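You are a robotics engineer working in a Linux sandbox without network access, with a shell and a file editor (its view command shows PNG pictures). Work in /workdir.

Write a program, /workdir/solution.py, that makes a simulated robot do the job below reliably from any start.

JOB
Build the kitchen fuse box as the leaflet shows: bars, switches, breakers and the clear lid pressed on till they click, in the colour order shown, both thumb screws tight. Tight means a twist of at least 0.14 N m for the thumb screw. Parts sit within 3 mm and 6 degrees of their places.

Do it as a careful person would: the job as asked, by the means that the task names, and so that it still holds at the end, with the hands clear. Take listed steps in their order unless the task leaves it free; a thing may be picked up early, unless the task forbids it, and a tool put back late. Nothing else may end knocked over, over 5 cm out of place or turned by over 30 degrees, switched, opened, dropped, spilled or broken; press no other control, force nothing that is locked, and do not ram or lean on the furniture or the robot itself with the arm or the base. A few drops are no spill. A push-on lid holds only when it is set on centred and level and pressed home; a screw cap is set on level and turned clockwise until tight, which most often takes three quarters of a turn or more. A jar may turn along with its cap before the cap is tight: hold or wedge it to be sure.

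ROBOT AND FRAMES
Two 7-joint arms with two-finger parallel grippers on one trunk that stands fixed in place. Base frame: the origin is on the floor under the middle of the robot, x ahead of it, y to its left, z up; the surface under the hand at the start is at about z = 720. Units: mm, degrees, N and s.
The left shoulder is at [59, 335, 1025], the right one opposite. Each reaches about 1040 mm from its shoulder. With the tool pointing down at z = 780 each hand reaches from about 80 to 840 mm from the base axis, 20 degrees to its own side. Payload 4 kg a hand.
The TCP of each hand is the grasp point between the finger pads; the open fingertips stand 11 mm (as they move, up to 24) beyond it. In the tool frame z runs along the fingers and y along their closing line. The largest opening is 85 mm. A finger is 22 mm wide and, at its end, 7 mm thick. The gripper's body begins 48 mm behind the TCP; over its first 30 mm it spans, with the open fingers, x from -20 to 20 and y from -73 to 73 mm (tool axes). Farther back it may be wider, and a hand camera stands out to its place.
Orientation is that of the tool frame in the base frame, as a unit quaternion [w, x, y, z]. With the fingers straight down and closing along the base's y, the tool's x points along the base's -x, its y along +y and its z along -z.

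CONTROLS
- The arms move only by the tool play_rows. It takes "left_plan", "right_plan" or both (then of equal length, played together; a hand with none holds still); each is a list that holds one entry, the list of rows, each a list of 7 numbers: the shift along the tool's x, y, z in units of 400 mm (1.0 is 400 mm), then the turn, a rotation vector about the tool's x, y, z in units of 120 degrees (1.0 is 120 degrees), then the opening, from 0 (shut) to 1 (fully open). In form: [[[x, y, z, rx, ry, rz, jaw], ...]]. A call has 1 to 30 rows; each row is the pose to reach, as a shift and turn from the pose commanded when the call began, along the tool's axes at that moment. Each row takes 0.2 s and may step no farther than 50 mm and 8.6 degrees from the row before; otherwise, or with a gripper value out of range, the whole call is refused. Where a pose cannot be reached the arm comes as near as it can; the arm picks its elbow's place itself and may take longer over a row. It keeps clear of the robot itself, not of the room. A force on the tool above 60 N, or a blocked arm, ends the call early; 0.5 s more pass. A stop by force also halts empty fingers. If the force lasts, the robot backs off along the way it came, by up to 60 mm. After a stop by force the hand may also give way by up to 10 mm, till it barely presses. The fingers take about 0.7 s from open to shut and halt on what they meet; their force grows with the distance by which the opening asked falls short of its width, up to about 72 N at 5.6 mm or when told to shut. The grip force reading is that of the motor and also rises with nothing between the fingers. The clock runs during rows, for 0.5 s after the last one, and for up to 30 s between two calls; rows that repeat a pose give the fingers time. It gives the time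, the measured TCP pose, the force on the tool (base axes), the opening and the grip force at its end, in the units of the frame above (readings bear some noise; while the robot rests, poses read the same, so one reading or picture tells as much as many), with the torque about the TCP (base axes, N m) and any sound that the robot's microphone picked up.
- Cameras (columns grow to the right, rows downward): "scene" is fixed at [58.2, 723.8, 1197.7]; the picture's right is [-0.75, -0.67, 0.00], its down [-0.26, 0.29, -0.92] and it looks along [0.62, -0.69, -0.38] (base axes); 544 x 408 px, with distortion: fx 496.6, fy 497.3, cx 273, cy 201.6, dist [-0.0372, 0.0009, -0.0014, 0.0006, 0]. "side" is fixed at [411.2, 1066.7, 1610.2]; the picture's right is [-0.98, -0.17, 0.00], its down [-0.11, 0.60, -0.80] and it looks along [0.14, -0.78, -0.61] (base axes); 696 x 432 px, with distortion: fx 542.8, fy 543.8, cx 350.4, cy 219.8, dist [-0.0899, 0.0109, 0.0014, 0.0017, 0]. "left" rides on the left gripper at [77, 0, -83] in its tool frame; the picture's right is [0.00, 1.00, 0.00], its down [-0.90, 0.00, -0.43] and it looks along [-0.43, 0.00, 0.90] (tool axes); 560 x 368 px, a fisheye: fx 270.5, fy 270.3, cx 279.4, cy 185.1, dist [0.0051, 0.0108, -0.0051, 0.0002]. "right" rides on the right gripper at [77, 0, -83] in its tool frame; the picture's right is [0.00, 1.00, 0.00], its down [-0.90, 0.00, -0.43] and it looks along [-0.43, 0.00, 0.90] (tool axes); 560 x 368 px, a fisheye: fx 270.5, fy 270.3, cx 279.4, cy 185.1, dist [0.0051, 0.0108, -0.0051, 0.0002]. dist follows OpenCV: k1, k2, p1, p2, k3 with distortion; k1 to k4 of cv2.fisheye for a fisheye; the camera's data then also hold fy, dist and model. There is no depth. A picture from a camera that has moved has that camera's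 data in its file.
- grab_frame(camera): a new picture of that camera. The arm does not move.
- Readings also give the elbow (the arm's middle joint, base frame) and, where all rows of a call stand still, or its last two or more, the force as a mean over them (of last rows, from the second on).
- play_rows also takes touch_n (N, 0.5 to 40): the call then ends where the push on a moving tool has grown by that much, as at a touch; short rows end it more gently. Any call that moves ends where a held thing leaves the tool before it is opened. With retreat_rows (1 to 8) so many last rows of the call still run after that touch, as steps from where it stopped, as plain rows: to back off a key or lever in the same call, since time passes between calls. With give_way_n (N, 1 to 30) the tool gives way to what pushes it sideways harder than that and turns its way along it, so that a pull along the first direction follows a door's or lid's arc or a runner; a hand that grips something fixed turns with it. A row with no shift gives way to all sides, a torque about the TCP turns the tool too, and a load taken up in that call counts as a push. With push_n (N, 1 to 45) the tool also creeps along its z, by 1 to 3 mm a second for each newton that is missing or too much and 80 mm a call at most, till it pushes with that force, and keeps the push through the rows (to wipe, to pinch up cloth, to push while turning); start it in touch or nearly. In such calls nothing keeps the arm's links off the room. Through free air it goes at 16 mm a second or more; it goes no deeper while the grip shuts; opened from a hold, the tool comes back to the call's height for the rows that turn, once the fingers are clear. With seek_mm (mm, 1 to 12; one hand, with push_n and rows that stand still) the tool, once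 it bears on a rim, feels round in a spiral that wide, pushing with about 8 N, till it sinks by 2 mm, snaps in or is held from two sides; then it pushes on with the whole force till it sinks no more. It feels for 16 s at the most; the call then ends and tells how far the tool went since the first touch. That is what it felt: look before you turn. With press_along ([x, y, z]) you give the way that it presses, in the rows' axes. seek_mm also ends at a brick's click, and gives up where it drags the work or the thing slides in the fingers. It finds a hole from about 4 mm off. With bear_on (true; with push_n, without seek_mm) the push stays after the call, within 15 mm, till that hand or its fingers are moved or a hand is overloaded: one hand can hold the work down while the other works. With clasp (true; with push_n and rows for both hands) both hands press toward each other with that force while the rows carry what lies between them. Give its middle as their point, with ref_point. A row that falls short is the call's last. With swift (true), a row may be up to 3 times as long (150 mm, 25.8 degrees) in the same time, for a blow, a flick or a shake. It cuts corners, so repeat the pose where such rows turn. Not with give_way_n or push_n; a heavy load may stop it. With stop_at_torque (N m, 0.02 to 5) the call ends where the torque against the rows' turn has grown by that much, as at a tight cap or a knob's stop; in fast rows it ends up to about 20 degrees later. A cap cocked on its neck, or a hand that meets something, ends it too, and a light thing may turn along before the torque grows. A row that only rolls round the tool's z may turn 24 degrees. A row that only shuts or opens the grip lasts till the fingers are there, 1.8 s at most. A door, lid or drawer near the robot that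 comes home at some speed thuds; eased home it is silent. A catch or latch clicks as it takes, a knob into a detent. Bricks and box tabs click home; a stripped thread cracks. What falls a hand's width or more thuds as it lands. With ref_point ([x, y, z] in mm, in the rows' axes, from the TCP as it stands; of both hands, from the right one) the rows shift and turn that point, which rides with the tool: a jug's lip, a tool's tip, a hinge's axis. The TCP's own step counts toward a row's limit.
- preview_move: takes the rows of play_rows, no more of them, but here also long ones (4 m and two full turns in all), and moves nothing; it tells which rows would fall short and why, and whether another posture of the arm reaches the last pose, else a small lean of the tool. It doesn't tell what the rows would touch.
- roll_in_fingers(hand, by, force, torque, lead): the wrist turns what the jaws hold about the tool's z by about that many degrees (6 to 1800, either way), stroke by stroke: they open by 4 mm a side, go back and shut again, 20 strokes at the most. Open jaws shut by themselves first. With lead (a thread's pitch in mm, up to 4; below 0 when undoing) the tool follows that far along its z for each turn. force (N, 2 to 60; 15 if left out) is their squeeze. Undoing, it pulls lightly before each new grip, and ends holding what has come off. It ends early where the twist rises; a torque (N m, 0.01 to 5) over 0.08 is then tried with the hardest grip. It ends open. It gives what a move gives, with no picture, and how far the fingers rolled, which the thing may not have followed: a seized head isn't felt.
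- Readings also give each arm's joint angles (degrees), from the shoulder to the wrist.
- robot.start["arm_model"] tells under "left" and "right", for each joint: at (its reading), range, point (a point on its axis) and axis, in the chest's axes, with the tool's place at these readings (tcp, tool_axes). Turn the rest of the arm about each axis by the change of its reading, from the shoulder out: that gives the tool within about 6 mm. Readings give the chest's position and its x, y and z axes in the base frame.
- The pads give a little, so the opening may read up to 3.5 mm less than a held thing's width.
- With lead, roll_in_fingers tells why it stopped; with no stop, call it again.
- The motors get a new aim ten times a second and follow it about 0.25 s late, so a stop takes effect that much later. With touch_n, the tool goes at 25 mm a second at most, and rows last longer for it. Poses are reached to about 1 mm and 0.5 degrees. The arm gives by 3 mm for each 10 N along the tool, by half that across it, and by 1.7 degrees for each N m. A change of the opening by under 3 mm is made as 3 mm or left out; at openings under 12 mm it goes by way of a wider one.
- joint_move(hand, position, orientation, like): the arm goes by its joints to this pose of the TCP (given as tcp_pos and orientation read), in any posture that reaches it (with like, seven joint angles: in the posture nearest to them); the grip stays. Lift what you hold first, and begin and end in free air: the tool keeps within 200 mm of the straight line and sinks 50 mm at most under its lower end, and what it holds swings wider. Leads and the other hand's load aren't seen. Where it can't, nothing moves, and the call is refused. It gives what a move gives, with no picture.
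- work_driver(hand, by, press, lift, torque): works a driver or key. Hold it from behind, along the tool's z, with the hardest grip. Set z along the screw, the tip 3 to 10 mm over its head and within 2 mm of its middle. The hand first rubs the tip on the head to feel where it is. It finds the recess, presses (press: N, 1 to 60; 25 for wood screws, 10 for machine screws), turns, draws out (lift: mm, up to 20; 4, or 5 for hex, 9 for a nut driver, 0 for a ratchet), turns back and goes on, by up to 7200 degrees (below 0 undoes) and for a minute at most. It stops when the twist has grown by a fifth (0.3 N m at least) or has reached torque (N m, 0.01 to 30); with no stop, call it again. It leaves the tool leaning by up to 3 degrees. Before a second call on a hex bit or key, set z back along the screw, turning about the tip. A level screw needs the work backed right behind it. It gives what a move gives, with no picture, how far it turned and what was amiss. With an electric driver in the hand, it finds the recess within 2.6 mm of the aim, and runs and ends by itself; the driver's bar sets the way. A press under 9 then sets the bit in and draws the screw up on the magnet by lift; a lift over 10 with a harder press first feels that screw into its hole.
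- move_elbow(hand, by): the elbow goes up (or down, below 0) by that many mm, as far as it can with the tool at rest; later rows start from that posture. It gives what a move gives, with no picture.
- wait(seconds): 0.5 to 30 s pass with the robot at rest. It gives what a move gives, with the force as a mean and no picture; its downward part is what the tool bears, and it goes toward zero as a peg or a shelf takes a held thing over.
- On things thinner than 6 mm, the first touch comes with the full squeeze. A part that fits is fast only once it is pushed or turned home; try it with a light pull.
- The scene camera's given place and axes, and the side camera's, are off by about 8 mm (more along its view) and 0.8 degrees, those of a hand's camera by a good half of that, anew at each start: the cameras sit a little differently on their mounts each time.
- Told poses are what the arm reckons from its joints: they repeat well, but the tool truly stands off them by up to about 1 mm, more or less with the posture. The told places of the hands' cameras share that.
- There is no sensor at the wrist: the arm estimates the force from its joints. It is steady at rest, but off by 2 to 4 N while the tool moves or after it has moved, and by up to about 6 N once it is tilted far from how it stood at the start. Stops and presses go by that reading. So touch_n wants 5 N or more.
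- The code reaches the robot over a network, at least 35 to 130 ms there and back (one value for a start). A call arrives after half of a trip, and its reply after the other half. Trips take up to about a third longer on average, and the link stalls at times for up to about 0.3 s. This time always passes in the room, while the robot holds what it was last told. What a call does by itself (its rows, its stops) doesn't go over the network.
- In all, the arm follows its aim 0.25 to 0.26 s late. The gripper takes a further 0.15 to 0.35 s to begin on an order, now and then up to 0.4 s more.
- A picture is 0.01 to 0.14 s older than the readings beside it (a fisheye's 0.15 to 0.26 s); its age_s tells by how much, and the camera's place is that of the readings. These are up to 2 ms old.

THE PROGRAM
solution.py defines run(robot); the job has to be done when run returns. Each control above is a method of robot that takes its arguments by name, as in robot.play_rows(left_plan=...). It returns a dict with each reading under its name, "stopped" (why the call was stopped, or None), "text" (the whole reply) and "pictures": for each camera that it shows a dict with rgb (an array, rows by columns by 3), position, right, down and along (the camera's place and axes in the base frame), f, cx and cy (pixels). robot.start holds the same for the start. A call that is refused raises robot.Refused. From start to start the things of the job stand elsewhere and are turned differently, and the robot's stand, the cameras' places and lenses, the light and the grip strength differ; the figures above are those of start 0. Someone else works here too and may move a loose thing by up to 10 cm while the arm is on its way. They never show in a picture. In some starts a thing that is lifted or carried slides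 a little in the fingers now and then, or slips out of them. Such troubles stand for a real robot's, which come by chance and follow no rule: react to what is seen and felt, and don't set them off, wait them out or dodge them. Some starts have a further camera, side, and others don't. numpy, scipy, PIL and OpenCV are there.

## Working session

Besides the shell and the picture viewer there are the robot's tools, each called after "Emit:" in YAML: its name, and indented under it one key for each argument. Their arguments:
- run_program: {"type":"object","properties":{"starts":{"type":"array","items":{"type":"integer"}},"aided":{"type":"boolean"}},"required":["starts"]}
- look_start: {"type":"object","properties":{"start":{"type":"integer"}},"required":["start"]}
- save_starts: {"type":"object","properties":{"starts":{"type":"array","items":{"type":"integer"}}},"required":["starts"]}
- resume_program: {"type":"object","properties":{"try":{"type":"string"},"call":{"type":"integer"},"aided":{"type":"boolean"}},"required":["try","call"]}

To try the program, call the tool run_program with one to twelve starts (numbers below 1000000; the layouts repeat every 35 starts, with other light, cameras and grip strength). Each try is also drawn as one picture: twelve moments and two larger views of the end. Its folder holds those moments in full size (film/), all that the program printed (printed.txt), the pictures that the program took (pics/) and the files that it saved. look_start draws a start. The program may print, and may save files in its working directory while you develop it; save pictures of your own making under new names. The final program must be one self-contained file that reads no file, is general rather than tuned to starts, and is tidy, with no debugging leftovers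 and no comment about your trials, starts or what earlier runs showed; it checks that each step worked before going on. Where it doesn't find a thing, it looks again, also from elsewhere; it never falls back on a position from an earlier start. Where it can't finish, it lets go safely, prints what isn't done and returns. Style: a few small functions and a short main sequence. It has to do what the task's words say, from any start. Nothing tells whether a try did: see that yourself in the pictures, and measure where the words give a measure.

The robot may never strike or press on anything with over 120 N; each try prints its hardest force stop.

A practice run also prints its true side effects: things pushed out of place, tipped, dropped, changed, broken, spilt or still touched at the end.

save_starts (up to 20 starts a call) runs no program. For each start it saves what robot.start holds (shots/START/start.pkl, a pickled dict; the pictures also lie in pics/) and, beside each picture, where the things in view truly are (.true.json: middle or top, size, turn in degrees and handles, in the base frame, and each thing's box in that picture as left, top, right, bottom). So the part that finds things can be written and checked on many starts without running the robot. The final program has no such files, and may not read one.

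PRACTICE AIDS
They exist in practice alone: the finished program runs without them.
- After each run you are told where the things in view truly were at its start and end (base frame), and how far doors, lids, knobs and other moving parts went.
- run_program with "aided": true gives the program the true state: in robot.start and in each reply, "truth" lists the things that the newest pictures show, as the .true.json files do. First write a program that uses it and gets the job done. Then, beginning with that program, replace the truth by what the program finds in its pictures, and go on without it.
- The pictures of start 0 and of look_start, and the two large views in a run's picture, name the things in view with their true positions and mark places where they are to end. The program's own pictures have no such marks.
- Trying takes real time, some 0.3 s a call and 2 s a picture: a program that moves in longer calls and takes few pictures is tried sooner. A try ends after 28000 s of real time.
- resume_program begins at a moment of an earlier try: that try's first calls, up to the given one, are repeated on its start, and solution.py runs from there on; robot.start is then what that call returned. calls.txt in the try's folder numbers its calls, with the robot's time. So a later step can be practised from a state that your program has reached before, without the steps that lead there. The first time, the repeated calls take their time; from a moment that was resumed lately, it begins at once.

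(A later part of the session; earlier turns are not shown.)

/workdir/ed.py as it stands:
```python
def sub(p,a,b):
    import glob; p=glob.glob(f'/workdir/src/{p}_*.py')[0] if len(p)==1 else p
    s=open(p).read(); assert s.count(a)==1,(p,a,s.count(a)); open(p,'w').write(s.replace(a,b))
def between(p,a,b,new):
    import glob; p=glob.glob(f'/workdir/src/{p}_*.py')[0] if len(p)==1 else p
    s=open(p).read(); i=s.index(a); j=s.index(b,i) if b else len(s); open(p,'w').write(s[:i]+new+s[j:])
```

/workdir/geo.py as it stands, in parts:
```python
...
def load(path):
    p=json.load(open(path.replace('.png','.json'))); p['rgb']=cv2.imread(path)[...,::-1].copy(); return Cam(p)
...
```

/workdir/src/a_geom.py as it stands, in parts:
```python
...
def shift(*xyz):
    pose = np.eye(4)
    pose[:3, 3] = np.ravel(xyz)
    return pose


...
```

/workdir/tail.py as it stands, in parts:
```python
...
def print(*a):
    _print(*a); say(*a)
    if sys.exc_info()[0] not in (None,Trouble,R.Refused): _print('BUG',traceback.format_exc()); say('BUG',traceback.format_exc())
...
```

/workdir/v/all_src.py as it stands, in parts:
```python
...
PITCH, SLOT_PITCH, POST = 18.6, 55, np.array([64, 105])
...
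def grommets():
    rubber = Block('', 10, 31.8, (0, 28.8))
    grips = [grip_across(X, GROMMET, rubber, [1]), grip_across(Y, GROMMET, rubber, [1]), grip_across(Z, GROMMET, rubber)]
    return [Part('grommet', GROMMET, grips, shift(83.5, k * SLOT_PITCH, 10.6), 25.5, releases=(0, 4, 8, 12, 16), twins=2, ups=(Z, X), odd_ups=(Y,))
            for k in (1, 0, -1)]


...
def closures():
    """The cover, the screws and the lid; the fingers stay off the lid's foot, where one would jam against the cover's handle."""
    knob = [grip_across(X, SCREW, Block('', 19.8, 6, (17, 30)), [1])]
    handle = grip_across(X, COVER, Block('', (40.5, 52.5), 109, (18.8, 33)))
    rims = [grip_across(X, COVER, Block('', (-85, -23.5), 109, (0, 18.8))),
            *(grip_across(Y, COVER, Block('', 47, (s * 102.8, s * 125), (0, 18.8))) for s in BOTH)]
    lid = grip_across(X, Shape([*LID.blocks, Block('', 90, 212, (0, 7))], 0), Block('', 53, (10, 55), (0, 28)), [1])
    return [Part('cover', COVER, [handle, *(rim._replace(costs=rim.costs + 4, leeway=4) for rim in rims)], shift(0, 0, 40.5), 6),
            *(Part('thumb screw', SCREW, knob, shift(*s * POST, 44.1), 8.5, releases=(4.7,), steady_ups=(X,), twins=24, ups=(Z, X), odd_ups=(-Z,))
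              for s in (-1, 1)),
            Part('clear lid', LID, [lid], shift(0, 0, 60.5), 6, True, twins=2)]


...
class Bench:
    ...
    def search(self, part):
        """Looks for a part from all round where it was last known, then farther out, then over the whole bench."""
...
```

```bash
cd /workdir && cat rl.py; cat > t75.py <<'E'
import glob,re,sys,collections
rows=[]
for f in sorted(glob.glob('runs/0[23][0-9]*/dev.txt')):
    if int(f[5:8])<24 or f[5:8] in('031','032'): continue
    cur=None
    for l in open(f):
        if 'HOP' in l:
            if cur: rows.append(cur)
            cur=dict(run=f[5:17],lean=re.search(r'lean \S+',l).group(0),taps=[],h=None,end='',p=None) if 'HOP '+sys.argv[1] in l else None
        elif cur is not None:
            z=re.search(r'\[\s*\S+\s+\S+\s+([\d.]+)\s*\] F',l)
            if 'touch6' in l: cur['taps'].append(float(z.group(1)))
            elif 'touch12' in l: cur['p']=float(z.group(1))
            elif 'in at' in l: cur['h']=float(re.search(r'\[(.*?)\]',l.split('in at')[1]).group(1).split()[2]); cur['rel']=float(l.split('release')[1])
            elif 'check' in l: cur['end']+=' ck'+l.split('check')[1].strip()
            elif 'Trouble' in l and len(cur['end'])<40: cur['end']+=' !'+l.split('Trouble: ')[1].strip()[-22:]
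            elif 'FITTED' in l: cur['end']+=' OK'
    if cur: rows.append(cur)
rows=[r for r in rows if r['h'] is not None]
print(len(rows),collections.Counter((r['rel'],round(r['h'])) for r in rows).most_common())
for r in rows:
    if r['h']-r['rel']>1.5 or 'OK' not in r['end']: print(r['run'],r['lean'],r['rel'],r['h'],r['taps'][-6:],r['p'],r['end'])
E
python3 t75.py grommet
```

```text
exec(open('/workdir/dev.py').read())
SH={'grommet':GROMMET,'thumb screw':SCREW,'cover':COVER,'clear lid':LID,'busbar':BUSBAR,'blue bar':bar_shape('blue'),'green bar':bar_shape('green'),**{k:module_shape(*v) for k,v in KIND.items()}}
NAMES=['grommet']*3+['blue bar','green bar','busbar']+[r[0] for r in RAIL]+['cover','thumb screw','thumb screw','clear lid']
class Run:
    def __init__(s,name):
        s.dir=glob.glob(f'/workdir/runs/{name}')[0]; s.log,s.data=pickle.load(open(s.dir+'/log.pkl','rb')); s.looks={d[1]:d for d in s.data if d[0]=='look'}
    def of(s,tag): return [d for d in s.data if d[0]==tag]
    def view(s,n):
        _,_,side,d,truth=s.looks[n]; m=Mount(); m.error,m.white=d['error'],d['white']; v=loadv(files(s.dir)[sorted(s.looks).index(n)-len(s.looks)],m,d['opening']); assert np.abs(v.told-d['told']).max()<.3; v.truth=truth; v.n=n; v.side=side; return v
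def state_things(st,but=()):
    loads=[a['load'] for a in st['arms']]
    return [(BASE,st['box'])]+[(SH[NAMES[i]],p[0]) for i,p in enumerate(st['parts']) if p[0] is not None and i not in but and i not in loads]
190 [((16.0, 15), 72), ((16.0, 14), 35), ((16.0, 25), 33), ((16.0, 16), 19), ((16.0, 24), 10), ((16.0, 17), 5), ((12.0, 11), 4), ((12.0, 25), 2), ((12.0, 10), 2), ((16.0, 26), 2), ((12.0, 21), 1), ((12.0, 12), 1), ((16.0, 22), 1), ((16.0, 19), 1), ((16.0, 13), 1), ((16.0, 23), 1)]
025_start128 lean 15>15 16.0 25.2 [808.9] 808.4  ck[0.4 1.4] OK
025_start128 lean 15>15 16.0 25.2 [808.8] 808.8  ck[0.6 0.9] OK
025_start137 lean 15>15 16.0 24.6 [808.9] None  ck[0.8 1.9] OK
025_start138 lean 15>15 16.0 25.4 [810.8] 810.5  ck[0.8 1.1] OK
025_start138 lean 30>30 16.0 25.2 [812.3] None  ck[0.1 2. ] OK
028_start140 lean 15>15 16.0 24.9 [809.1] None  ck[0.5 0.7] OK
028_start140 lean 15>15 16.0 25.0 [811.2] None  ck[0.8 1.5] OK
028_start141 lean 15>15 16.0 24.3 [810.4] None  ck[1.  0.9] OK
028_start141 lean 15>15 16.0 24.7 [811.0, 811.8, 809.6] None  ck[1.  1.3] OK
028_start149 lean 15>15 16.0 24.7 [811.3, 812.2, 810.3] None  ck[0.7 0.9] OK
028_start151 lean 15>15 12.0 25.1 [815.7] 815.7  ck[0.5 1.4] OK
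028_start151 lean 15>15 16.0 24.5 [809.2] None  ck[0.4 0.8] OK
028_start153 lean 15>15 16.0 25.3 [811.4, 812.3, 807.6] None  ck[0.4 1.1] OK
029_start142 lean 15>15 16.0 25.2 [810.1] 809.5  ck[0.5 1. ] OK
029_start143 lean 15>15 12.0 20.9 [813.9, 814.8, 809.2] None  ck[0.8 1.7] OK
029_start144 lean 30>30 16.0 24.5 [812.6] None  ck[0.8 2.3] OK
029_start157 lean 15>15 16.0 25.5 [809.2] None  ck[1.1 0.8] OK
029_start159 lean 30>30 16.0 24.0 [812.1] None  ck[0.4 0.2] OK
029_start159 lean 15>15 16.0 24.0 [807.5] None  ck[0.8 1.1] OK
029_start164 lean 15>15 16.0 24.9 [808.1] None  ck[0.7 0.2] OK
030_start166 lean 30>30 16.0 24.2 [811.1] None  ck[24.6  1.5]
030_start166 lean 15>15 16.0 25.4 [810.3] 809.8  ck[0.9 1.7] OK
030_start166 lean 15>15 16.0 24.5 [814.5] None  ck[0.8 2.4] OK
030_start167 lean 15>15 16.0 25.4 [809.6] 809.5  ck[0.8 1.4] OK
030_start168 lean 15>15 16.0 25.3 [814.3, 815.4, 813.3] None  ck[1.1 1.3] OK
030_start169 lean 30>30 16.0 25.4 [811.5] None  ck[0.5 1.3] OK
030_start171 lean 15>15 16.0 25.4 [809.3] None  ck[0.6 1.1] OK
030_start171 lean 15>15 16.0 24.7 [808.9] 809.8  ck[0.7 0.9] OK
030_start175 lean 30>30 16.0 22.2 [807.9] None  ck[0.5 2.8] OK
030_start177 lean 30>30 16.0 24.1 [808.0] None  ck[0.8 2.6] OK
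030_start179 lean 15>15 16.0 25.3 [813.6] None  ck[0.7 0.5] OK
030_start179 lean 30>30 16.0 24.2 [811.9] None  ck[0.9 2.1] OK
033_start181 lean 30>30 16.0 19.4 [808.7, 811.1, 807.8, 812.6, 801.1] None  ck[0.6 0.9] OK
033_start182 lean 15>15 16.0 25.1 [808.9] None  ck[0.9 1.7] OK
033_start184 lean 30>30 16.0 24.4 [810.8] None  ck[1.2 4.6] OK
033_start186 lean 15>15 12.0 25.2 [815.1] 815.0  ck[0.5 0.8] OK
033_start186 lean 15>15 16.0 24.6 [809.5] None  ck[0.8 1.2] OK
033_start187 lean 30>30 16.0 25.4 [809.7] None  ck[0.6 0.7] OK
033_start187 lean 15>15 16.0 25.4 [810.7, 809.0] None  ck[1.  1.6] OK
033_start189 lean 30>30 16.0 22.6 [809.7] None  ck[0.5 3.6] OK
033_start190 lean 30>30 16.0 25.4 [811.6] None  ck[0.6 0.7] OK
033_start190 lean 15>15 16.0 25.1 [807.5] None  ck[1.2 1.1] OK
034_start192 lean 15>15 16.0 25.3 [810.0] 810.0  ck[0.6 1.1] OK
034_start194 lean 30>30 16.0 24.9 [811.4] None  ck[0.1 0.6] OK
034_start195 lean 15>15 16.0 25.3 [808.0] None  ck[0.9 2. ] OK
034_start196 lean 15>15 16.0 25.5 [807.9] None  ck[1.  1.2] OK
034_start196 lean 30>30 16.0 24.8 [807.8] None  ck[0.4 2.3] OK
034_start197 lean 30>30 16.0 24.8 [810.8] None  ck[1.  3.5] OK
034_start199 lean 15>15 16.0 24.8 [809.9] None  ck[0.6 3. ] OK
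034_start202 lean 30>30 16.0 24.9 [810.9, 812.0, 811.0, 813.0, 811.6, 810.1] 810.0  !et is not where it was !mmet cannot be grasped
034_start203 lean 15>15 16.0 24.7 [809.9] 809.3  ck[0.5 0.8] OK
```

```bash
cd /workdir && awk '/HOP clear lid/{c=1} c' runs/034_start194/dev.txt | cut -c1-175 | sed 's/ r[0-9]*\]/]/' | head -90
```

```text
[1031 t1926] HOP clear lid [567.  291.9 746. ] up[0. 0. 1.] yaw-90 left w53 lean 15>15 cost 4.1 to [707.2   8.9 806.5] up [0. 0. 1.]
[1034 t1933]    . joint  [567.5 313.4 886.2] F [-0.4  1.6  0.3] M [-0.08, 0.18, -0.11] 
[1036 t1934]   sight clear lid [ 0.4 -1.5  0.7  0.1 -0.   0. ] [0.55, 0.55] 
[1044 t1954]    . joint  [707.8 -10.2 919.2] F [-1.7  0.9  1.8] M [0.14, -0.09, -0.09] 
[1046 t1955]   load [-1.1  0.1 -1.5 -0.  -1.  -0.1] 0.54 w53.6 g[-0.3  0.   1. ] 
[1046 t1955]   box [-0.29, -0.28, 0.43, -0.17, 0.24, -0.25] [0.43, 0.43]
[1050 t1960]   load [-2.1  0.   0.2  0.1  1.3 -0.2] 0.59 w53.6 g[-0.3 -0.   1. ] 
[1050 t1960]   box [-0.28, -0.3, 0.49, -0.23, 0.26, -0.24] [0.43, 0.43]
[1052 t1964]    . play_ touch6 [708.3 -13.7 836.8] F [0.4 1.1 0.9] M [0.11, 0.31, -0.12] stopped in row 11 (left hand): touch
[1054 t1967]    . play_ touch6 [708.2 -14.7 835.6] F [-0.7  1.1  0.7] M [0.22, -0.01, -0.07] stopped in row 5 (left hand): touch
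[1056 t1970]   in at [-0.3 -0.4  5.2  0.8 -0.3  0.3] release 0.0
[1057 t1972]    . play_ push_25 [707.7 -14.4 830.1] F [-2.  -0.9 25.2] M [0.66, 0.73, 0.12] 
[1058 t1974]    . play_ push_35 [707.6 -14.4 829.6] F [-5.3  0.8 36.5] M [0.47, 0.68, 0.12] 
[1059 t1977]    . play_ push_45 [708.3 -14.9 829. ] F [-4.5  1.2  2.2] M [0.18, -0.17, 0.12] stopped in row 8 (left hand): the arm was blocked
[1060 t1980]    . play_ push_45 [708.1 -14.3 828.2] F [-2.9  0.8  3.7] M [0.36, 0.13, 0.05] stopped in row 8 (left hand): the arm was blocked
[1061 t1980] Trouble: the clear lid does not click
[1065 t1991]    . joint  [600.6 272.7 913.3] F [-0.9  2.3 -1.1] M [-0.09, 0.26, -0.16] 
[1067 t1993]   load [ 3.1  0.1 -3.7 -0.  -6.1  0.1] 0.42 w54.1 g[-0.3 -0.   1. ] 
[1069 t1998]   lower short 1.7
[1071 t2001] search clear lid [599.4 248.6 746. ] up[-0.  0.  1.] yaw90
[1075 t2012]    . joint  [581.4 227.2 877.1] F [-0.2  2.6  1.2] M [-0.11, 0.18, -0.12] 
[1085 t2032]    . joint  [589.7 276.1 873.9] F [-1.  -0.7 -0.2] M [0.25, 0.0, -0.11] 
[1094 t2045]    . joint  [567.9 254.4 989.3] F [-1.5  1.9  0.9] M [0.04, -0.1, -0.16] 
[1099 t2054]    . joint  [536.  201.1 976.7] F [-0.5 -0.4  0.7] M [0.26, 0.03, -0.06] 
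[1101 t2055]   found [599.3 250.3 746. ] up[-0.  0.  1.] yaw-90 0.00 
[1101 t2055] HOP clear lid [599.3 250.3 746. ] up[-0.  0.  1.] yaw-90 left w53 lean 15>15 cost 6.1 to [707.2   8.9 806.5] up [0. 0. 1.]
[1104 t2066]    . joint  [600.1 272.2 873.9] F [-0.1  1.2 -0.2] M [0.04, 0.29, -0.06] 
[1106 t2067]   sight clear lid [ 0.1 -1.2  0.6 -0.  -0.  -0. ] [0.62, 0.62] 
[1114 t2085]    . joint  [706.9 -11.5 917.8] F [ 0.2  1.7 -0.5] M [0.0, 0.15, -0.05] 
[1116 t2086]   load [-1.1 -0.  -0.2  0.1 -0.1 -0. ] 0.61 w53.3 g[-0.3 -0.   1. ] 
[1116 t2086]   box [0.23, -0.34, 0.43, -0.2, 0.25, -0.24] [0.43, 0.43]
[1120 t2089]   load [-0.9  0.  -0.3 -0.   0.  -0.1] 0.62 w53.3 g[-0.3 -0.   1. ] 
[1120 t2089]   box [-0.07, -0.45, 0.66, -0.17, 0.25, -0.24] [0.42, 0.42]
[1122 t2094]    . play_ touch6 [707.7 -13.1 837. ] F [ 1.1  1.2 -0.7] M [0.34, 0.3, -0.09] stopped in row 10 (left hand): touch
[1124 t2097]    . play_ touch6 [708.5 -15.6 831.2] F [-1.   1.3  0.6] M [0.22, 0.16, 0.05] stopped in row 6 (left hand): touch
[1124 t2097]   in at [ 0.4 -1.8  5.5  0.5 -0.2  0.2] release 0.0
[1125 t2099]    . play_ push_25 [707.9 -15.5 830.5] F [-0.5  1.6 25.5] M [0.35, 0.8, -0.03] 
[1126 t2101]    . play_ push_35 [707.9 -15.5 830. ] F [-2.5  2.9 35.2] M [0.18, 0.81, -0.02] 
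[1127 t2104]    . play_ push_45 [708.4 -15.7 826.5] F [-2.1  1.1  2. ] M [0.07, 0.18, -0.08] stopped in row 8 (left hand): the arm was blocked
[1128 t2106]    . play_ push_45 [708.4 -15.  825.8] F [-2.1  2.6  3.3] M [-0.14, 0.15, -0.23] stopped in row 8 (left hand): the arm was blocked
[1129 t2107] Trouble: the clear lid does not click
[1133 t2118]    . joint  [600.9 271.7 915.5] F [-0.6  1.3 -1.6] M [0.07, 0.3, -0.1] 
[1135 t2120]   load [ 4.2 -0.  -7.1 -0.1 -8.6  0. ] 0.38 w53.6 g[-0.3 -0.   1. ] 
[1137 t2125]   lower short 1.6
[1139 t2128] search clear lid [600.4 248.9 746. ] up[ 0. -0.  1.] yaw90
[1143 t2139]    . joint  [582.9 227.8 878.5] F [0.5 0.9 0.7] M [-0.04, 0.27, -0.08] 
[1153 t2158]    . joint  [590.1 276.2 874.1] F [ 0.3  0.7 -0.5] M [-0.06, 0.2, -0.08] 
[1162 t2172]    . joint  [569.  255.  989.6] F [ 0.1  1.8 -0.9] M [-0.1, -0.02, -0.19] 
[1167 t2181]    . joint  [536.6 201.6 976.5] F [0.  2.5 0.1] M [-0.21, 0.24, -0.26] 
[1169 t2182]   found [600.7 249.3 746. ] up[ 0. -0.  1.] yaw90 0.00 
[1169 t2182] HOP clear lid [600.7 249.3 746. ] up[ 0. -0.  1.] yaw90 left w53 lean 15>15 cost 8.1 to [707.2   8.9 806.5] up [0. 0. 1.]
[1172 t2192]    . joint  [600.5 270.8 874. ] F [-2.3  0.4  1. ] M [-0.01, 0.03, -0.25] 
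[1174 t2194]   sight clear lid [-0.5 -1.2  0.7 -0.  -0.  -0. ] [0.63, 0.63] 
[1182 t2212]    . joint  [707.1 -11.5 918.5] F [ 0.   1.3 -1. ] M [-0.01, 0.09, -0.1] 
[1184 t2213]   load [-1.   0.1 -1.4  0.1 -1.1 -0. ] 0.61 w53.6 g[-0.3 -0.   1. ] 
[1184 t2213]   box [0.35, -0.48, 0.41, -0.23, 0.26, -0.21] [0.44, 0.44]
[1188 t2216]   load [-1.9  0.1 -0.6  0.   0.4 -0.1] 0.56 w53.6 g[-0.3 -0.   1. ] 
[1188 t2216]   box [0.32, -0.26, 0.25, -0.2, 0.22, -0.21] [0.43, 0.43]
[1190 t2221]    . play_ touch6 [708.2 -14.9 837.3] F [-1.2  0.8  0. ] M [0.07, 0.11, -0.12] stopped in row 12 (left hand): touch
[1192 t2224]    . play_ touch6 [708.2 -15.1 831.9] F [-1.2  1.7  0.9] M [0.1, 0.0, -0.07] stopped in row 6 (left hand): touch
[1192 t2224]   in at [ 0.1 -1.   5.7  0.7 -0.3 -0.1] release 0.0
[1193 t2226]    . play_ push_25 [707.8 -15.1 831.1] F [-1.9  1.3 25.3] M [0.32, 0.51, -0.07] 
[1194 t2228]    . play_ push_35 [707.8 -15.1 830.7] F [-4.8  2.4 36.4] M [0.21, 0.46, -0.08] 
[1195 t2231]    . play_ push_45 [708.2 -14.5 830.3] F [-2.1  1.9  4. ] M [0.05, 0.47, 0.45] stopped in row 8 (left hand): the arm was blocked
[1196 t2234]    . play_ push_45 [708.6 -14.4 829.4] F [-3.1  0.6  3.7] M [0.35, 0.02, 0.1] stopped in row 8 (left hand): the arm was blocked
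[1197 t2235] Trouble: the clear lid does not click
[1201 t2246]    . joint  [600.1 272.6 916.1] F [-0.4  1.9 -1.1] M [-0.08, 0.22, -0.16] 
[1203 t2247]   load [ 3.3  0.1 -2.9 -0.  -6.1  0. ] 0.42 w54.1 g[-0.3  0.   1. ] 
[1205 t2252]   lower short 1.5
[1207 t2255] search clear lid [600.7 246.8 746. ] up[-0.  0.  1.] yaw90
[1211 t2266]    . joint  [583.5 225.4 877.5] F [-1.2  1.4 -1. ] M [-0.05, 0.03, -0.27] 
[1221 t2286]    . joint  [590.9 274.3 873.9] F [0.1 1.6 1.4] M [0.08, 0.22, -0.13] 
[1230 t2300]    . joint  [569.4 253.  989.5] F [-0.1  0.7  0. ] M [-0.01, 0.13, -0.14] 
[1235 t2309]    . joint  [537.3 199.2 976.3] F [-0.6  1.3 -0.3] M [-0.03, 0.2, -0.12] 
[1237 t2310]   found [600.9 248.4 746. ] up[-0.  0.  1.] yaw-90 0.00 
[1237 t2310] HOP clear lid [600.9 248.4 746. ] up[-0.  0.  1.] yaw-90 left w53 lean 15>15 cost 10.1 to [707.2   8.9 806.5] up [0. 0. 1.]
[1240 t2321]    . joint  [601.3 270.1 873.5] F [0.3 1.5 0.2] M [-0.21, 0.49, -0.08] 
[1242 t2323]   sight clear lid [-0.  -1.1  0.7 -0.  -0.  -0. ] [0.61, 0.61] 
[1250 t2340]    . joint  [707.3 -12.3 917.3] F [-0.6  1.  -0.4] M [-0.05, 0.18, -0.02] 
[1252 t2342]   load [-0.1  0.  -0.9 -0.1 -0.1 -0. ] 0.61 w53.3 g[-0.3  0.   1. ] 
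[1252 t2342]   box [0.33, -0.73, 0.19, -0.19, 0.25, -0.25] [0.44, 0.44]
[1256 t2345]   load [-0.8 -0.  -0.2 -0.   0.   0. ] 0.61 w53.3 g[-0.3  0.   1. ] 
[1256 t2345]   box [0.36, -0.45, 0.44, -0.18, 0.25, -0.23] [0.42, 0.42]
[1258 t2349]   in at [-0.3  0.8  1.2 -0.2  0.1  0.1] release 0.0
[1259 t2352]    . play_ push_25 [707.5 -11.7 824.7] F [-3.9  5.3 25.7] M [0.28, 0.68, -0.04] heard: snap
[1260 t2352]   pressed [-0.6  1.4 -0.2 -0.4 -0.   0.1] True
[1265 t2359] FITTED clear lid
[1269 t2366] The fuse box is built.
```

```bash
cd /workdir && awk '/HOP orange/{c=1} c{print} /FITTED orange/{exit}' runs/034_start195/dev.txt | cut -c1-175 | sed 's/ r[0-9]*\]/]/' | head -60
```

```text
[639 t1145] HOP orange breaker [ 705.6 -316.4  740.9] up[0. 1. 0.] yaw-63 right w49 lean 0>0 cost 12.8 to [ 600.  -268.   740.9] up [0. 1. 0.]
[642 t1180]   sight orange breaker [ 0.4 -0.1 -1.5 -0.  -0.2  0. ] [0.35, 0.35] 
[650 t1195]    . joint  [ 614.4 -231.4  878.3] F [ 0.1  0.6 -1.4] M [-0.07, -0.03, -0.12] 
[652 t1197]   load [-1.4 -0.1  2.  -0.1 -0.4  0.3] 0.49 w49.2 g[-0.  0.  1.] 
[656 t1203] HOP orange breaker [ 600.3 -268.9  740.9] up[ 0.  1. -0.] yaw96 left w45 lean 45>45 cost 7.6 to [707.   66.3 776.1] up [0. 0. 1.]
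[663 t1223]   sight orange breaker [ 0.9  1.5 -2.4 -0.2  0.2  0.1] [0.27, 0.22] 
[671 t1241]    . joint  [707.8  87.4 944.8] F [-1.5 -1.   1.6] M [0.14, -0.56, 0.0] 
[673 t1242]   load [-0.3 -0.1  1.3 -0.2  0.1  0.1] 0.29 w44.8 g[-0.7 -0.   0.7] 
[673 t1242]   box [-0.83, -0.54, -2.14, 0.0, -0.04, 0.03] [0.61, 0.6]
[677 t1249]   load [-0.1 -0.2 -0.1  0.1  0.   0. ] 0.29 w44.8 g[-0.7  0.   0.7] 
[677 t1249]   box [-0.86, -0.47, -2.49, 0.05, 0.05, 0.08] [0.62, 0.62]
[679 t1253]   in at [ 0.4  0.6 -0.3 -0.1 -0.1 -0.2] release -0.0
[680 t1256]    . play_ push_25 [706.7  84.6 809.3] F [-2.9  0.  25.9] M [0.01, -0.1, 0.06] 
[681 t1258]    . play_ push_35 [706.7  84.4 808.5] F [-3.8 -0.3 35.7] M [-0.12, -0.22, 0.15] 
[682 t1260]    . play_ push_45 [706.8  84.4 808.2] F [-4.7  0.5 47.1] M [-0.25, -0.04, 0.14] 
[683 t1262]    . play_ push_45 [706.8  84.5 808.1] F [-2.8 -0.1 45.9] M [-0.39, 0.39, 0.02] 
[684 t1263] Trouble: the orange breaker does not click
[688 t1270]    . joint  [ 599.9 -250.3  941.9] F [-1.3 -2.2  1.3] M [0.22, -0.52, 0.13] 
[690 t1272]   load [-0.8  0.2 -0.4  0.  -1.5 -0.2] 0.24 w44.8 g[-0.7  0.   0.7] 
[694 t1278] search orange breaker [ 600.5 -268.1  770.2] up[0. 0. 1.] yaw90
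[698 t1289]    . joint  [ 420.8  445.2 1055.6] F [-1.9 -0.6  0.8] M [0.36, -0.38, 0.12] 
[702 t1297]    . joint  [ 589.6 -293.7  872.8] F [-1.  -0.3 -1.2] M [0.04, -0.38, 0.06] 
[712 t1316]    . joint  [ 584.9 -244.4  872.7] F [-0.4  0.4 -0.4] M [-0.06, -0.1, 0.25] 
[721 t1338]    . joint  [ 569.3 -271.6  988.7] F [ 0.5  0.2 -0.3] M [0.02, 0.06, -0.08] 
[726 t1346]    . joint  [ 551.6 -330.8  976.7] F [0.7 0.1 0. ] M [0.01, 0.0, 0.12] 
[733 t1388]    . joint  [557.5 422.8 919.2] F [-1.6  1.  -0.6] M [-0.14, -0.49, -0.24] 
[738 t1396]    . joint  [737.8 423.1 959.7] F [-2.2  1.6  0.4] M [-0.17, -0.44, -0.07] 
[746 t1407]    . joint  [558.6 242.4 919.7] F [-2.1 -0.1  2.3] M [0.1, -0.32, -0.01] 
[754 t1419]    . joint  [737.6  63.2 959.7] F [-1.9 -0.1  2.3] M [0.15, -0.25, -0.11] 
[761 t1430]    . joint  [ 557.8 -422.8  919.5] F [-0.9 -1.1 -0.5] M [0.19, -0.11, 0.08] 
[766 t1437]    . joint  [ 738.  -423.4  958.6] F [-0.6 -1.1  1.7] M [0.16, 0.08, 0.14] 
[774 t1448]    . joint  [ 557.9 -243.4  918.1] F [-1.1 -1.   0.3] M [0.03, -0.08, 0.1] 
[782 t1459]    . joint  [738.2 -62.6 959. ] F [-0.3 -0.1  0. ] M [-0.1, -0.08, 0.28] 
[784 t1461] stock True [('leaflet', array([960.4, 118.4, 851.1])), ('clutter', array([707.1,  10.5, 732. ])), ('cloth', array([ 594. , -579. ,  782.5]))] 
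      orange breaker [ 653.5 -364.9  770.2] up[-0. -0.  1.] yaw90 0.00
      green breaker [ 755.1 -229.8  770.2] up[ 0. -0.  1.] yaw90 0.00
      blank module [ 601.1 -268.4  765.5] up[-0.  0.  1.] yaw-89 0.00
      cover [707.1 293.9 748.4] up[-0. -0.  1.] yaw90 0.00
      thumb screw [823.   73.5 725.5] up[1.  0.3 0. ] yaw178 0.00
      thumb screw [ 553.1 -134.2  747. ] up[-0.  0.  1.] yaw164 0.00
      clear lid [566.8 293.2 746. ] up[ 0. -0.  1.] yaw90 0.00
[784 t1461]   found [ 653.5 -364.9  770.2] up[-0. -0.  1.] yaw90 0.00 
[784 t1461] HOP orange breaker [ 653.5 -364.9  770.2] up[-0. -0.  1.] yaw90 right w18 lean 0>0 cost 8.1 to [580.   12.  770.2] up [0. 0. 1.]
[787 t1487]   sight orange breaker [-1.  -0.2 -0.8  0.   0.1 -0.1] [0.63, 0.63] 
[795 t1504]    . joint  [581.4  13.7 893.3] F [-1.  -0.9 -1.6] M [0.03, -0.33, 0.05] 
[797 t1505]   load [-0.1  0.   1.5 -0.1 -0.5 -0.1] 0.52 w17.6 g[-0. -0.  1.] 
[801 t1511] HOP orange breaker [579.4  12.4 770.3] up[-0. -0.  1.] yaw180 left w45 lean 0>0 cost 4.5 to [707.   66.3 776.1] up [0. 0. 1.]
[805 t1520]    . joint  [ 421.1 -445.2 1055. ] F [ 1.2  0.4 -1.5] M [-0.1, 0.08, -0.03] 
[809 t1526]   sight orange breaker [ 1.6  1.3 -1.8 -0.1  0.2  0.7] [0.7, 0.69] 
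[817 t1539]   load [-0.4  0.1  0.3 -0.1 -0.6  0.4] 0.65 w44.8 g[0. 0. 1.] 
[817 t1539]   box [-0.52, -0.01, -2.3, -0.13, -0.07, 0.1] [0.61, 0.61]
[821 t1545]   load [-0.   0.   0.1 -0.1 -0.1  0.1] 0.52 w44.8 g[-0.  0.  1.] 
[821 t1545]   box [-0.63, 0.42, -2.59, -0.04, -0.07, 0.07] [0.58, 0.58]
[823 t1549]   in at [-0.1  0.1  1.1 -0.2 -0.1 -0.2] release -0.0
[824 t1552]    . play_ push_25 [706.1  71.6 810. ] F [-1.9  0.4 24.8] M [0.45, 0.23, -0.02] heard: snap
[825 t1552]   pressed [-0.3 -0.1 -0.4 -0.3 -0.4 -0.3] True
[830 t1559] FITTED orange breaker
```

```bash
cd /workdir && for p in "clear lid" cover busbar "thumb screw" ; do echo "== $p"; python3 t75.py "$p" | cut -c1-200 | head -24; done
```

```text
== clear lid
65 [((0.0, 2), 28), ((-0.0, 1), 13), ((0.0, 3), 10), ((0.0, 6), 5), ((-0.0, 5), 4), ((0.0, 4), 4), ((0.0, 0), 1)]
025_start113 lean 15>15 0.0 1.7 [] None  OK
025_start128 lean 15>15 -0.0 4.9 [829.7, 823.5] None  OK
025_start138 lean 15>15 0.0 1.9 [837.4, 837.6, 823.5] None  OK
028_start140 lean 15>15 0.0 5.8 [833.1, 830.0, 828.3, 828.7, 827.0] None  !ear lid does not click
028_start140 lean 15>15 0.0 2.0 [823.1] None  OK
028_start141 lean 0>0 0.0 2.5 [820.3] None  OK
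028_start145 lean 30>30 0.0 1.2 [817.6] None  !d has popped out again
028_start147 lean 15>15 0.0 1.7 [839.0, 840.7, 821.8] None  OK
028_start149 lean 15>15 0.0 1.7 [821.6] None  OK
028_start150 lean 15>15 0.0 4.1 [831.5, 831.5, 831.3, 829.9, 829.5, 823.3] None  OK
028_start151 lean 15>15 0.0 2.9 [836.0, 836.4, 836.0, 836.3, 823.7] None  OK
028_start155 lean 15>15 0.0 2.1 [] None  OK
029_start143 lean 16>15 0.0 5.3 [834.0] None  OK
029_start144 lean 15>15 0.0 2.6 [827.1] None  OK
029_start156 lean 15>15 0.0 1.8 [825.9] None  OK
029_start162 lean 15>15 0.0 1.9 [826.8] None  OK
029_start164 lean 15>15 0.0 1.9 [826.4] None  OK
029_start165 lean 15>15 0.0 2.1 [836.4, 835.7, 836.3, 835.7, 835.5, 826.0] None  OK
030_start166 lean 15>15 0.0 5.1 [836.5, 835.0] None  OK
030_start168 lean 15>15 0.0 1.9 [825.3] None  OK
030_start169 lean 15>15 0.0 3.3 [843.9, 829.8] None  OK
030_start174 lean 15>15 0.0 3.3 [844.4, 843.6, 829.4] None  OK
030_start175 lean 15>15 0.0 1.6 [825.1] None  OK
== cover
62 [((0.0, 1), 20), ((-0.0, 2), 18), ((0.0, 0), 15), ((0.0, -1), 5), ((0.0, 3), 3), ((0.0, 5), 1)]
025_start138 lean 30>30 0.0 5.3 [827.8] None  ck[1.9 0.2] OK
028_start147 lean 30>30 0.0 1.8 [823.1] None  ck[1.7 0.4] OK
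028_start151 lean 30>30 0.0 2.1 [825.1] None  ck[1.7 0.6] OK
029_start143 lean 30>30 0.0 2.7 [] None  ck[2.  0.6] OK
029_start144 lean 30>30 0.0 2.3 [] None  ck[2.2 0.7] OK
030_start166 lean 30>30 0.0 2.6 [] None  ck[2.  0.3] OK
030_start171 lean 30>30 0.0 1.6 [] None  ck[2.3 1.1] OK
030_start179 lean 30>30 0.0 2.1 [] None  ck[3.  0.9] OK
033_start182 lean 30>30 0.0 2.4 [833.4, 833.8, 824.0] None  ck[2.4 0.4] OK
033_start185 lean 28>30 0.0 3.1 [826.6] None  ck[2.4 0.6] OK
033_start186 lean 30>30 0.0 1.9 [] None  ck[1.7 0.6] OK
033_start187 lean 30>30 0.0 1.8 [825.3] None  ck[1.7 0.1] OK
034_start196 lean 15>15 0.0 1.6 [] None  ck[2.  0.7] OK
034_start201 lean 30>30 0.0 1.8 [821.1] None  ck[2.  0.5] OK
== busbar
63 [((0.0, -1), 30), ((0.0, 0), 22), ((0.0, 3), 4), ((0.0, 5), 2), ((0.0, 4), 2), ((0.0, 2), 1), ((0.0, 1), 1), ((0.0, -2), 1)]
028_start145 lean 0>0 0.0 3.2 [] None  ck[0.4 0.6] OK
028_start146 lean 0>0 0.0 2.9 [773.7] None  ck[0.5 0.5] OK
028_start152 lean 0>0 0.0 2.4 [772.9] None  ck[0.5 0.6] OK
029_start161 lean 0>0 0.0 2.7 [774.9] None  ck[0.1 0.5] OK
030_start166 lean 0>0 0.0 4.6 [778.3] None  ck[0.4 1.1] OK
033_start185 lean 0>0 0.0 3.8 [777.6] None  ck[0.3 0.6] OK
033_start190 lean 0>0 0.0 4.0 [775.7] None  ck[0.3 0.7] OK
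034_start192 lean 0>0 0.0 2.6 [776.0] None  ck[0.3 0.9] OK
034_start200 lean 0>0 0.0 5.2 [776.3] None  ck[0.3 0.5] OK
== thumb screw
125 [((4.7, 6), 33), ((4.7, 4), 28), ((4.7, 5), 23), ((4.7, 7), 18), ((4.7, 8), 12), ((4.7, 3), 10), ((4.7, 2), 1)]
025_start113 lean 45>45 4.7 6.8 [821.6] None  ck[0.7 0.3] OK
025_start113 lean 15>15 4.7 7.2 [836.2, 835.9, 836.0, 826.9] None  ck[2.4 0.1] OK
025_start137 lean 15>15 4.7 7.8 [836.2, 831.1] None  ck[2.2 0.5] OK
028_start141 lean 15>15 4.7 7.7 [] None  ck[1.8 0.3] OK
028_start145 lean 45>45 4.7 6.3 [821.4] None  ck[1.3 1.5] OK
028_start151 lean 15>15 4.7 8.4 [832.0, 831.2, 830.4, 830.1, 829.9] None  ! thumb screw has moved
028_start151 lean 5>15 4.7 4.2 [] None  ck[1.  4.8] !rew does not get tight !rew does not get tight
028_start151 lean 15>15 4.7 6.6 [831.0] None  ck[2.  0.4] OK
028_start152 lean 45>45 4.7 8.0 [826.5, 825.7, 826.7, 827.5, 826.7, 822.9] None  ck[0.4 6.8] OK
028_start153 lean 15>15 4.7 7.4 [825.4] None  ck[2.2 0.9] OK
028_start154 lean 30>60 4.7 7.8 [821.4] None  ck[1.9 0.1] OK
028_start155 lean 45>45 4.7 6.6 [] None  ck[1.1 5.3] OK
028_start155 lean 15>15 4.7 7.3 [826.3] None  ck[2.5 5.2] OK
029_start156 lean 30>60 4.7 8.3 [826.8, 827.2, 820.6] None  ck[2.4 6.6] OK
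029_start156 lean 15>15 4.7 7.1 [] None  ck[2.4 0.5] OK
029_start160 lean 30>60 4.7 6.4 [825.5, 825.7, 816.7] None  ck[1.9 6.9] OK
029_start161 lean 45>45 4.7 7.1 [830.9, 830.8, 821.8] None  ck[0.5 1.6] OK
030_start166 lean 45>45 4.7 6.5 [824.4] None  ck[0.9 0.4] OK
030_start166 lean 15>15 4.7 6.4 [] None  ck[1.9 6.9] !rew does not get tight OK
030_start169 lean 15>15 4.7 7.4 [827.7] None  ck[2.  0.4] OK
033_start180 lean 15>15 4.7 7.8 [824.9] None  ck[2.1 4.9] OK
033_start181 lean 45>45 4.7 6.8 [826.5] None  ck[0.6 1.3] OK
033_start181 lean 15>15 4.7 6.7 [835.0, 826.0] None  ck[2.1 5.3] OK
```

```bash
cd /workdir && cat > t76.py <<'E'
import glob,re,sys,collections,pickle,numpy as np
H=collections.Counter(); first=collections.Counter()
for f in sorted(glob.glob('runs/0[23][0-9]*/dev.txt')):
    if int(f[5:8])<25 or f[5:8] in('031','032'): continue
    cur=None; log=None
    for l in open(f):
        if 'HOP' in l: cur=[] if 'HOP '+sys.argv[1] in l else None; side='left' if ' left w' in l else 'right'
        elif cur is not None:
            if 'touch6' in l: cur.append(float(re.search(r'\[\s*\S+\s+\S+\s+([\d.]+)\s*\] F',l).group(1)))
            elif 'in at' in l:
                log=log or {e[0]:e for e in pickle.load(open(f.replace('dev.txt','log.pkl'),'rb'))[0]}
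                n=int(l[1:].split()[0]); h=float(re.search(r'\[(.*?)\]',l.split('in at')[1]).group(1).split()[2])
                z0=log[n][3][side+'_tcp_pos'][2]-h; hs=[round(z-z0,1) for z in cur]
                if hs: first[round(hs[0]*2)/2]+=1
                if len(hs)>1 or (hs and hs[0]>25.5): print(f[5:17],hs,h)
print(sorted(first.items()))
E
python3 t76.py grommet | cut -c1-260
```

```text
025_start113 [26.2, 27.4] 14.9
025_start128 [26.2, 27.6] 15.1
025_start138 [26.4, 27.0] 14.3
028_start140 [26.3, 26.8] 15.2
028_start141 [25.6, 27.3] 15.2
028_start141 [26.1, 26.9, 24.7] 24.7
028_start145 [27.6, 29.0] 14.7
028_start145 [26.6, 27.3] 15.0
028_start146 [26.2, 27.8] 14.1
028_start146 [27.9, 28.0] 15.9
028_start149 [26.8, 28.5] 15.4
028_start149 [25.7, 26.6, 24.7] 24.7
028_start149 [26.2, 28.1] 14.2
028_start150 [26.6, 28.0] 15.9
028_start150 [25.6, 28.4] 15.2
028_start152 [25.9, 28.1] 15.0
028_start153 [29.1, 30.0, 25.3] 25.3
028_start153 [26.8, 28.3] 15.8
028_start154 [27.1, 27.2] 14.6
028_start154 [26.4, 28.3] 14.7
028_start155 [27.5, 28.4] 15.2
028_start155 [27.6, 28.7] 14.8
029_start142 [27.1, 27.1] 10.4
029_start142 [26.0, 27.4] 14.9
029_start143 [26.6, 28.0] 16.6
029_start143 [25.6, 26.7] 14.4
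029_start143 [25.6, 26.5, 20.9] 20.9
029_start144 [26.7, 27.7] 14.8
029_start144 [27.0, 29.4] 16.2
029_start156 [28.4, 29.7] 14.6
029_start156 [26.2, 27.3] 15.1
029_start156 [26.9, 26.8, 27.0, 28.2] 16.1
029_start157 [25.5, 27.5] 14.4
029_start158 [25.8, 27.9] 14.6
029_start158 [26.1, 28.7] 14.6
029_start159 [25.8, 26.8] 14.4
029_start160 [26.7, 28.0] 10.6
029_start161 [26.8, 28.9] 11.1
029_start161 [27.3, 28.7] 15.7
029_start162 [26.9, 26.1] 14.0
029_start162 [26.2, 27.3] 15.2
029_start162 [25.6, 27.7] 13.5
029_start164 [27.0, 27.1] 15.7
029_start164 [27.0, 29.2] 15.4
029_start165 [27.8, 29.6] 15.4
029_start165 [27.9, 28.9] 15.3
029_start165 [27.2, 28.2] 15.1
030_start167 [27.4, 28.8] 15.3
030_start168 [25.6, 27.5] 14.6
030_start168 [26.3, 27.4, 25.3] 25.3
030_start169 [26.9, 26.8] 14.6
030_start170 [26.5, 27.9] 14.8
030_start171 [25.8, 28.0] 14.6
030_start174 [28.6, 30.4] 10.0
030_start174 [28.8, 29.0] 16.3
030_start175 [27.5, 28.2] 15.0
030_start175 [26.1, 28.2] 15.0
030_start176 [27.7, 29.9] 16.7
030_start177 [25.5, 26.4] 15.2
030_start178 [27.7, 27.5] 14.4
030_start178 [27.3, 28.1] 15.2
030_start178 [26.0, 27.6] 10.8
030_start179 [26.2, 27.0] 15.0
033_start180 [25.5, 26.6] 14.3
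033_start180 [26.4, 27.9] 14.2
033_start181 [28.3, 30.9] 16.0
033_start181 [27.0, 29.4, 26.1, 30.9, 19.4] 19.4
033_start183 [27.5, 28.8] 15.5
033_start184 [26.8, 27.6] 14.5
033_start184 [25.7, 27.6] 15.0
033_start185 [26.2, 28.1, 26.3, 28.1] 15.2
033_start185 [25.6, 27.4] 14.8
033_start187 [27.1, 25.4] 25.4
033_start188 [27.0, 27.5, 26.4, 27.9] 15.4
033_start188 [26.8, 28.3] 13.3
033_start189 [27.1, 26.8] 14.8
033_start190 [26.0, 27.9] 10.7
033_start191 [27.5, 29.4] 14.4
033_start191 [26.0, 26.9] 16.0
034_start192 [26.0, 27.3] 14.7
034_start193 [26.0, 28.1] 15.9
034_start194 [26.2, 26.5] 15.8
034_start194 [26.1, 27.7] 15.2
034_start195 [25.7, 27.7, 17.3] 17.3
034_start196 [27.2, 29.0] 15.3
034_start197 [26.2, 26.7] 13.9
034_start197 [25.7, 27.2] 14.7
034_start200 [25.8, 26.8] 14.2
034_start200 [29.0, 29.8] 13.5
034_start201 [26.5, 27.7] 14.9
034_start202 [25.7, 26.8, 25.8, 27.8, 26.4, 24.9] 24.9
034_start203 [28.3, 29.2] 15.6
[(22.0, 1), (22.5, 1), (24.0, 5), (24.5, 9), (25.0, 15), (25.5, 27), (26.0, 25), (26.5, 12), (27.0, 19), (27.5, 11), (28.0, 3), (28.5, 4), (29.0, 3)]
```

```bash
cd /workdir && python3 - <<'E'
from ed import *
sub('i',"shift(83.5, k * SLOT_PITCH, 10.6), 25.5,","shift(83.5, k * SLOT_PITCH, 10.6), 23,")
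sub('i',"shift(0, 0, 60.5), 6, True","shift(0, 0, 60.5), 4.5, True")
E
awk '/FITTED cover/{c=1} c{print} /HOP clear/{exit}' runs/034_start196/dev.txt | grep -v 'swiftTrue\|\. joint' | cut -c1-165 | sed 's/ r[0-9]*\]/]/; s/ M \[.*//' | awk '/touch6/{n++; if(n>6 && n%6) next} !/touch6/{n=0} {print}' | head -70
```

```text
[800 t1430] FITTED cover
[800 t1430] search thumb screw [595.1 -31.2 741.9] up[ 1. -0. -0.] yaw33
[814 t1458]   found [596.4 -30.9 741.9] up[ 1. -0. -0.] yaw34 0.00 
[814 t1458] HOP thumb screw [596.4 -30.9 741.9] up[ 1. -0. -0.] yaw34 right w20 lean 60>30 cost 10.0 to [642.7 -44.5 795.8] up [0. 0. 1.]
[818 t1473]   sight thumb screw [ 1.4  1.7  0.  -0.  -0.   0.6] [0.43, 0.43] 
[826 t1488]   load [ 0.2 -0.4  0.2  0.   0.2  0. ] 0.47 w19.6 g[ 0.5 -0.   0.9] 
[826 t1488]   box [0.57, -0.06, -1.66, 0.1, -0.16, -0.08] [0.42, 0.42]
[830 t1493]   load [ 0.3  0.  -0.  -0.   1.4  0. ] 0.48 w19.6 g[ 0.5 -0.   0.9] 
[830 t1493]   box [0.69, 0.02, -1.64, 0.08, -0.14, -0.1] [0.41, 0.42]
[832 t1496]    . play_ touch6 [635.  -27.6 830.6] F [ 1.  -1.4  2.3]
[834 t1499]    . play_ touch6 [633.4 -27.8 825.2] F [-0.3 -0.3  2.7]
[836 t1501]    . play_ touch6 [634.7 -28.2 826.7] F [-2.7  0.7  1.4]
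[838 t1504]    . play_ touch6 [634.6 -26.6 826.4] F [ 1.7 -0.1  1.5]
[840 t1506]    . play_ touch6 [636.8 -30.6 830.6] F [1.6 0.4 0.6]
[842 t1509]    . play_ touch6 [634.8 -26.9 826.9] F [ 0.7 -0.6  3.3]
[848 t1516]   in at [-1.1  0.6  6.5  0.1  0.4 -0. ] release 4.7
[855 t1523]   box [1.34, -0.33, -1.86, 0.0, -0.09, -0.15] [0.43, 0.43]
[855 t1523] Trouble: the thumb screw has moved
[855 t1523] search thumb screw [647.8 -53.9 789.6] up[ 0. -0.  1.] yaw83
[866 t1550]   found [644.4 -46.  794.8] up[ 0.3 -0.2  1. ] yaw81 0.00 
[866 t1550] HOP thumb screw [644.4 -46.  794.8] up[ 0.3 -0.2  1. ] yaw81 right w20 lean 3>15 cost 1.4 to [642.7 -44.5 795.8] up [0. 0. 1.]
[869 t1553]   sight thumb screw [-0.   0.1  0.2  0.   0.   0.3] [0.74, 0.72] 
[877 t1566]   load [-0.3  0.  -0.  -0.1 -0.1 -0. ] 0.48 w19.6 g[-0.3 -0.   1. ] 
[877 t1566]   box [0.35, 0.32, -2.36, -0.04, -0.25, -0.23] [0.5, 0.51]
[881 t1569]   load [-0.1  0.1  0.1 -0.  -0.  -0. ] 0.45 w19.6 g[-0.3 -0.   1. ] 
[881 t1569]   box [0.08, 0.41, -2.6, -0.03, -0.25, -0.25] [0.51, 0.52]
[883 t1572]    . play_ touch6 [641.5 -46.9 830. ] F [1.  0.3 1.6]
[885 t1575]    . play_ touch6 [643.3 -45.9 830.1] F [1.4 1.3 0.2]
[887 t1577]    . play_ touch6 [642.8 -47.7 829.9] F [0.3 0.2 2.1]
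[889 t1580]    . play_ touch6 [643.3 -44.6 830.2] F [1.  0.9 2.4]
[891 t1582]    . play_ touch6 [642.7 -48.9 830.2] F [0.3 0.1 1.2]
[893 t1584]    . play_ touch6 [643.4 -46.3 830. ] F [0.5 0.7 1.8]
[905 t1599]    . play_ touch6 [643.3 -45.2 829.9] F [0.7 0.8 1.7]
[917 t1614]    . play_ touch6 [644.  -43.8 829.9] F [ 0.8 -0.2  1. ]
[929 t1630]    . play_ touch6 [644.7 -47.  829.8] F [ 1.6 -1.2  0.6]
[941 t1645]    . play_ touch6 [642.9 -42.8 829.8] F [ 0.4 -0.4  1.8]
[947 t1652] Trouble: the thumb screw does not go in
[953 t1664]   load [0.  0.1 0.  0.  1.4 0. ] 0.32 w19.6 g[-0.3  0.   1. ] 
[957 t1670] search thumb screw [ 599.9 -307.5  747. ] up[-0. -0.  1.] yaw-120
[971 t1693]   found [ 604.3 -297.9  741.9] up[ 1.  0. -0.] yaw-34 0.00 
[971 t1693] HOP thumb screw [ 604.3 -297.9  741.9] up[ 1.  0. -0.] yaw-34 right w20 lean 30>60 cost 6.9 to [642.7 -44.5 795.8] up [0. 0. 1.]
[975 t1700]   sight thumb screw [ 0.8  0.7 -0.6 -0.   0.   0.1] [0.57, 0.57] 
[985 t1718]   load [-0.1 -0.3  0.   0.  -0.1  0. ] 0.35 w19.6 g[-0.9  0.   0.5] 
[985 t1718]   box [-1.13, 1.11, -2.57, -0.12, -0.09, -0.17] [0.43, 0.43]
[989 t1721]   load [-0.  -0.1 -0.   0.1 -0.1  0.1] 0.45 w19.6 g[-0.9 -0.   0.5] 
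[989 t1721]   box [-0.9, 1.03, -2.32, -0.16, -0.1, -0.24] [0.45, 0.46]
[991 t1725]    . play_ touch6 [642.3 -63.4 822.8] F [ 1.6 -0.7  0.1]
[993 t1727]    . play_ touch6 [641.8 -61.3 826.7] F [ 1.8 -0.6  1.8]
[995 t1730]    . play_ touch6 [641.3 -64.4 817.7] F [2.1 0.9 1.6]
[995 t1730]   in at [-0.6 -1.5  7.7  0.2  0.3 -0.2] release 4.7
[1002 t1737]   box [-0.82, 1.19, -2.38, -0.13, -0.08, -0.19] [0.47, 0.47]
[1002 t1737]   sight thumb screw [-0.1  1.   1.1  0.4  0.2 -0. ] [0.85, 0.76, 0.85] 
[1002 t1737]   check [1.5 0.4]
[1008 t1746]   box [0.37, 0.25, -2.62, 0.01, -0.26, -0.19] [0.56, 0.56]
[1095 t1924] FITTED thumb screw
[1095 t1924] HOP thumb screw [ 554.6 -127.6  741.9] up[ 1.  0. -0.] yaw-46 left w20 lean 0>0 cost 8.2 to [684.  368.  741.9] up [ 0. -1.  0.]
[1101 t1941]   sight thumb screw [ 1.8  0.9 -0.4 -0.   0.   1. ] [0.64, 0.63] 
[1109 t1954]   load [-0.3 -0.   1.   0.   1.3 -0.1] 0.35 w19.6 g[-0.  0.  1.] 
[1113 t1960] search thumb screw [683.6 367.2 741.9] up[ 0. -1. -0.] yaw-29
[1126 t1989]   found [683.2 367.4 741.9] up[ 1. -0. -0.] yaw-2 0.00 
[1126 t1989] HOP thumb screw [683.2 367.4 741.9] up[ 1. -0. -0.] yaw-2 left w20 lean 45>45 cost 4.5 to [771.  165.3 795.8] up [0. 0. 1.]
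[1130 t1994]   sight thumb screw [ 0.2  0.4 -0.9 -0.   0.   0.4] [0.62, 0.53] 
[1140 t2012]   load [-0.3  0.2  0.6 -0.   1.6  0. ] 0.43 w19.6 g[-0.7  0.   0.7] 
[1140 t2012]   box [1.67, 1.19, -0.62, 0.24, -0.33, -0.35] [0.49, 0.5]
[1144 t2017]   load [ 0.  -0.1  0.2  0.   0.   0. ] 0.46 w19.6 g[-0.7  0.   0.7] 
[1144 t2017]   box [1.35, 1.29, -0.85, 0.27, -0.31, -0.36] [0.52, 0.51]
[1146 t2021]    . play_ touch6 [768.8 182.1 827.6] F [-0.3 -0.7  1.8]
[1148 t2024]    . play_ touch6 [768.1 181.4 826.5] F [-0.4 -0.8  2.5]
[1150 t2026]    . play_ touch6 [767.7 182.4 824.6] F [-0.1 -2.2  0. ]
[1150 t2026]   in at [-0.5  0.1  7.1  0.3 -0.  -0.1] release 4.7
```

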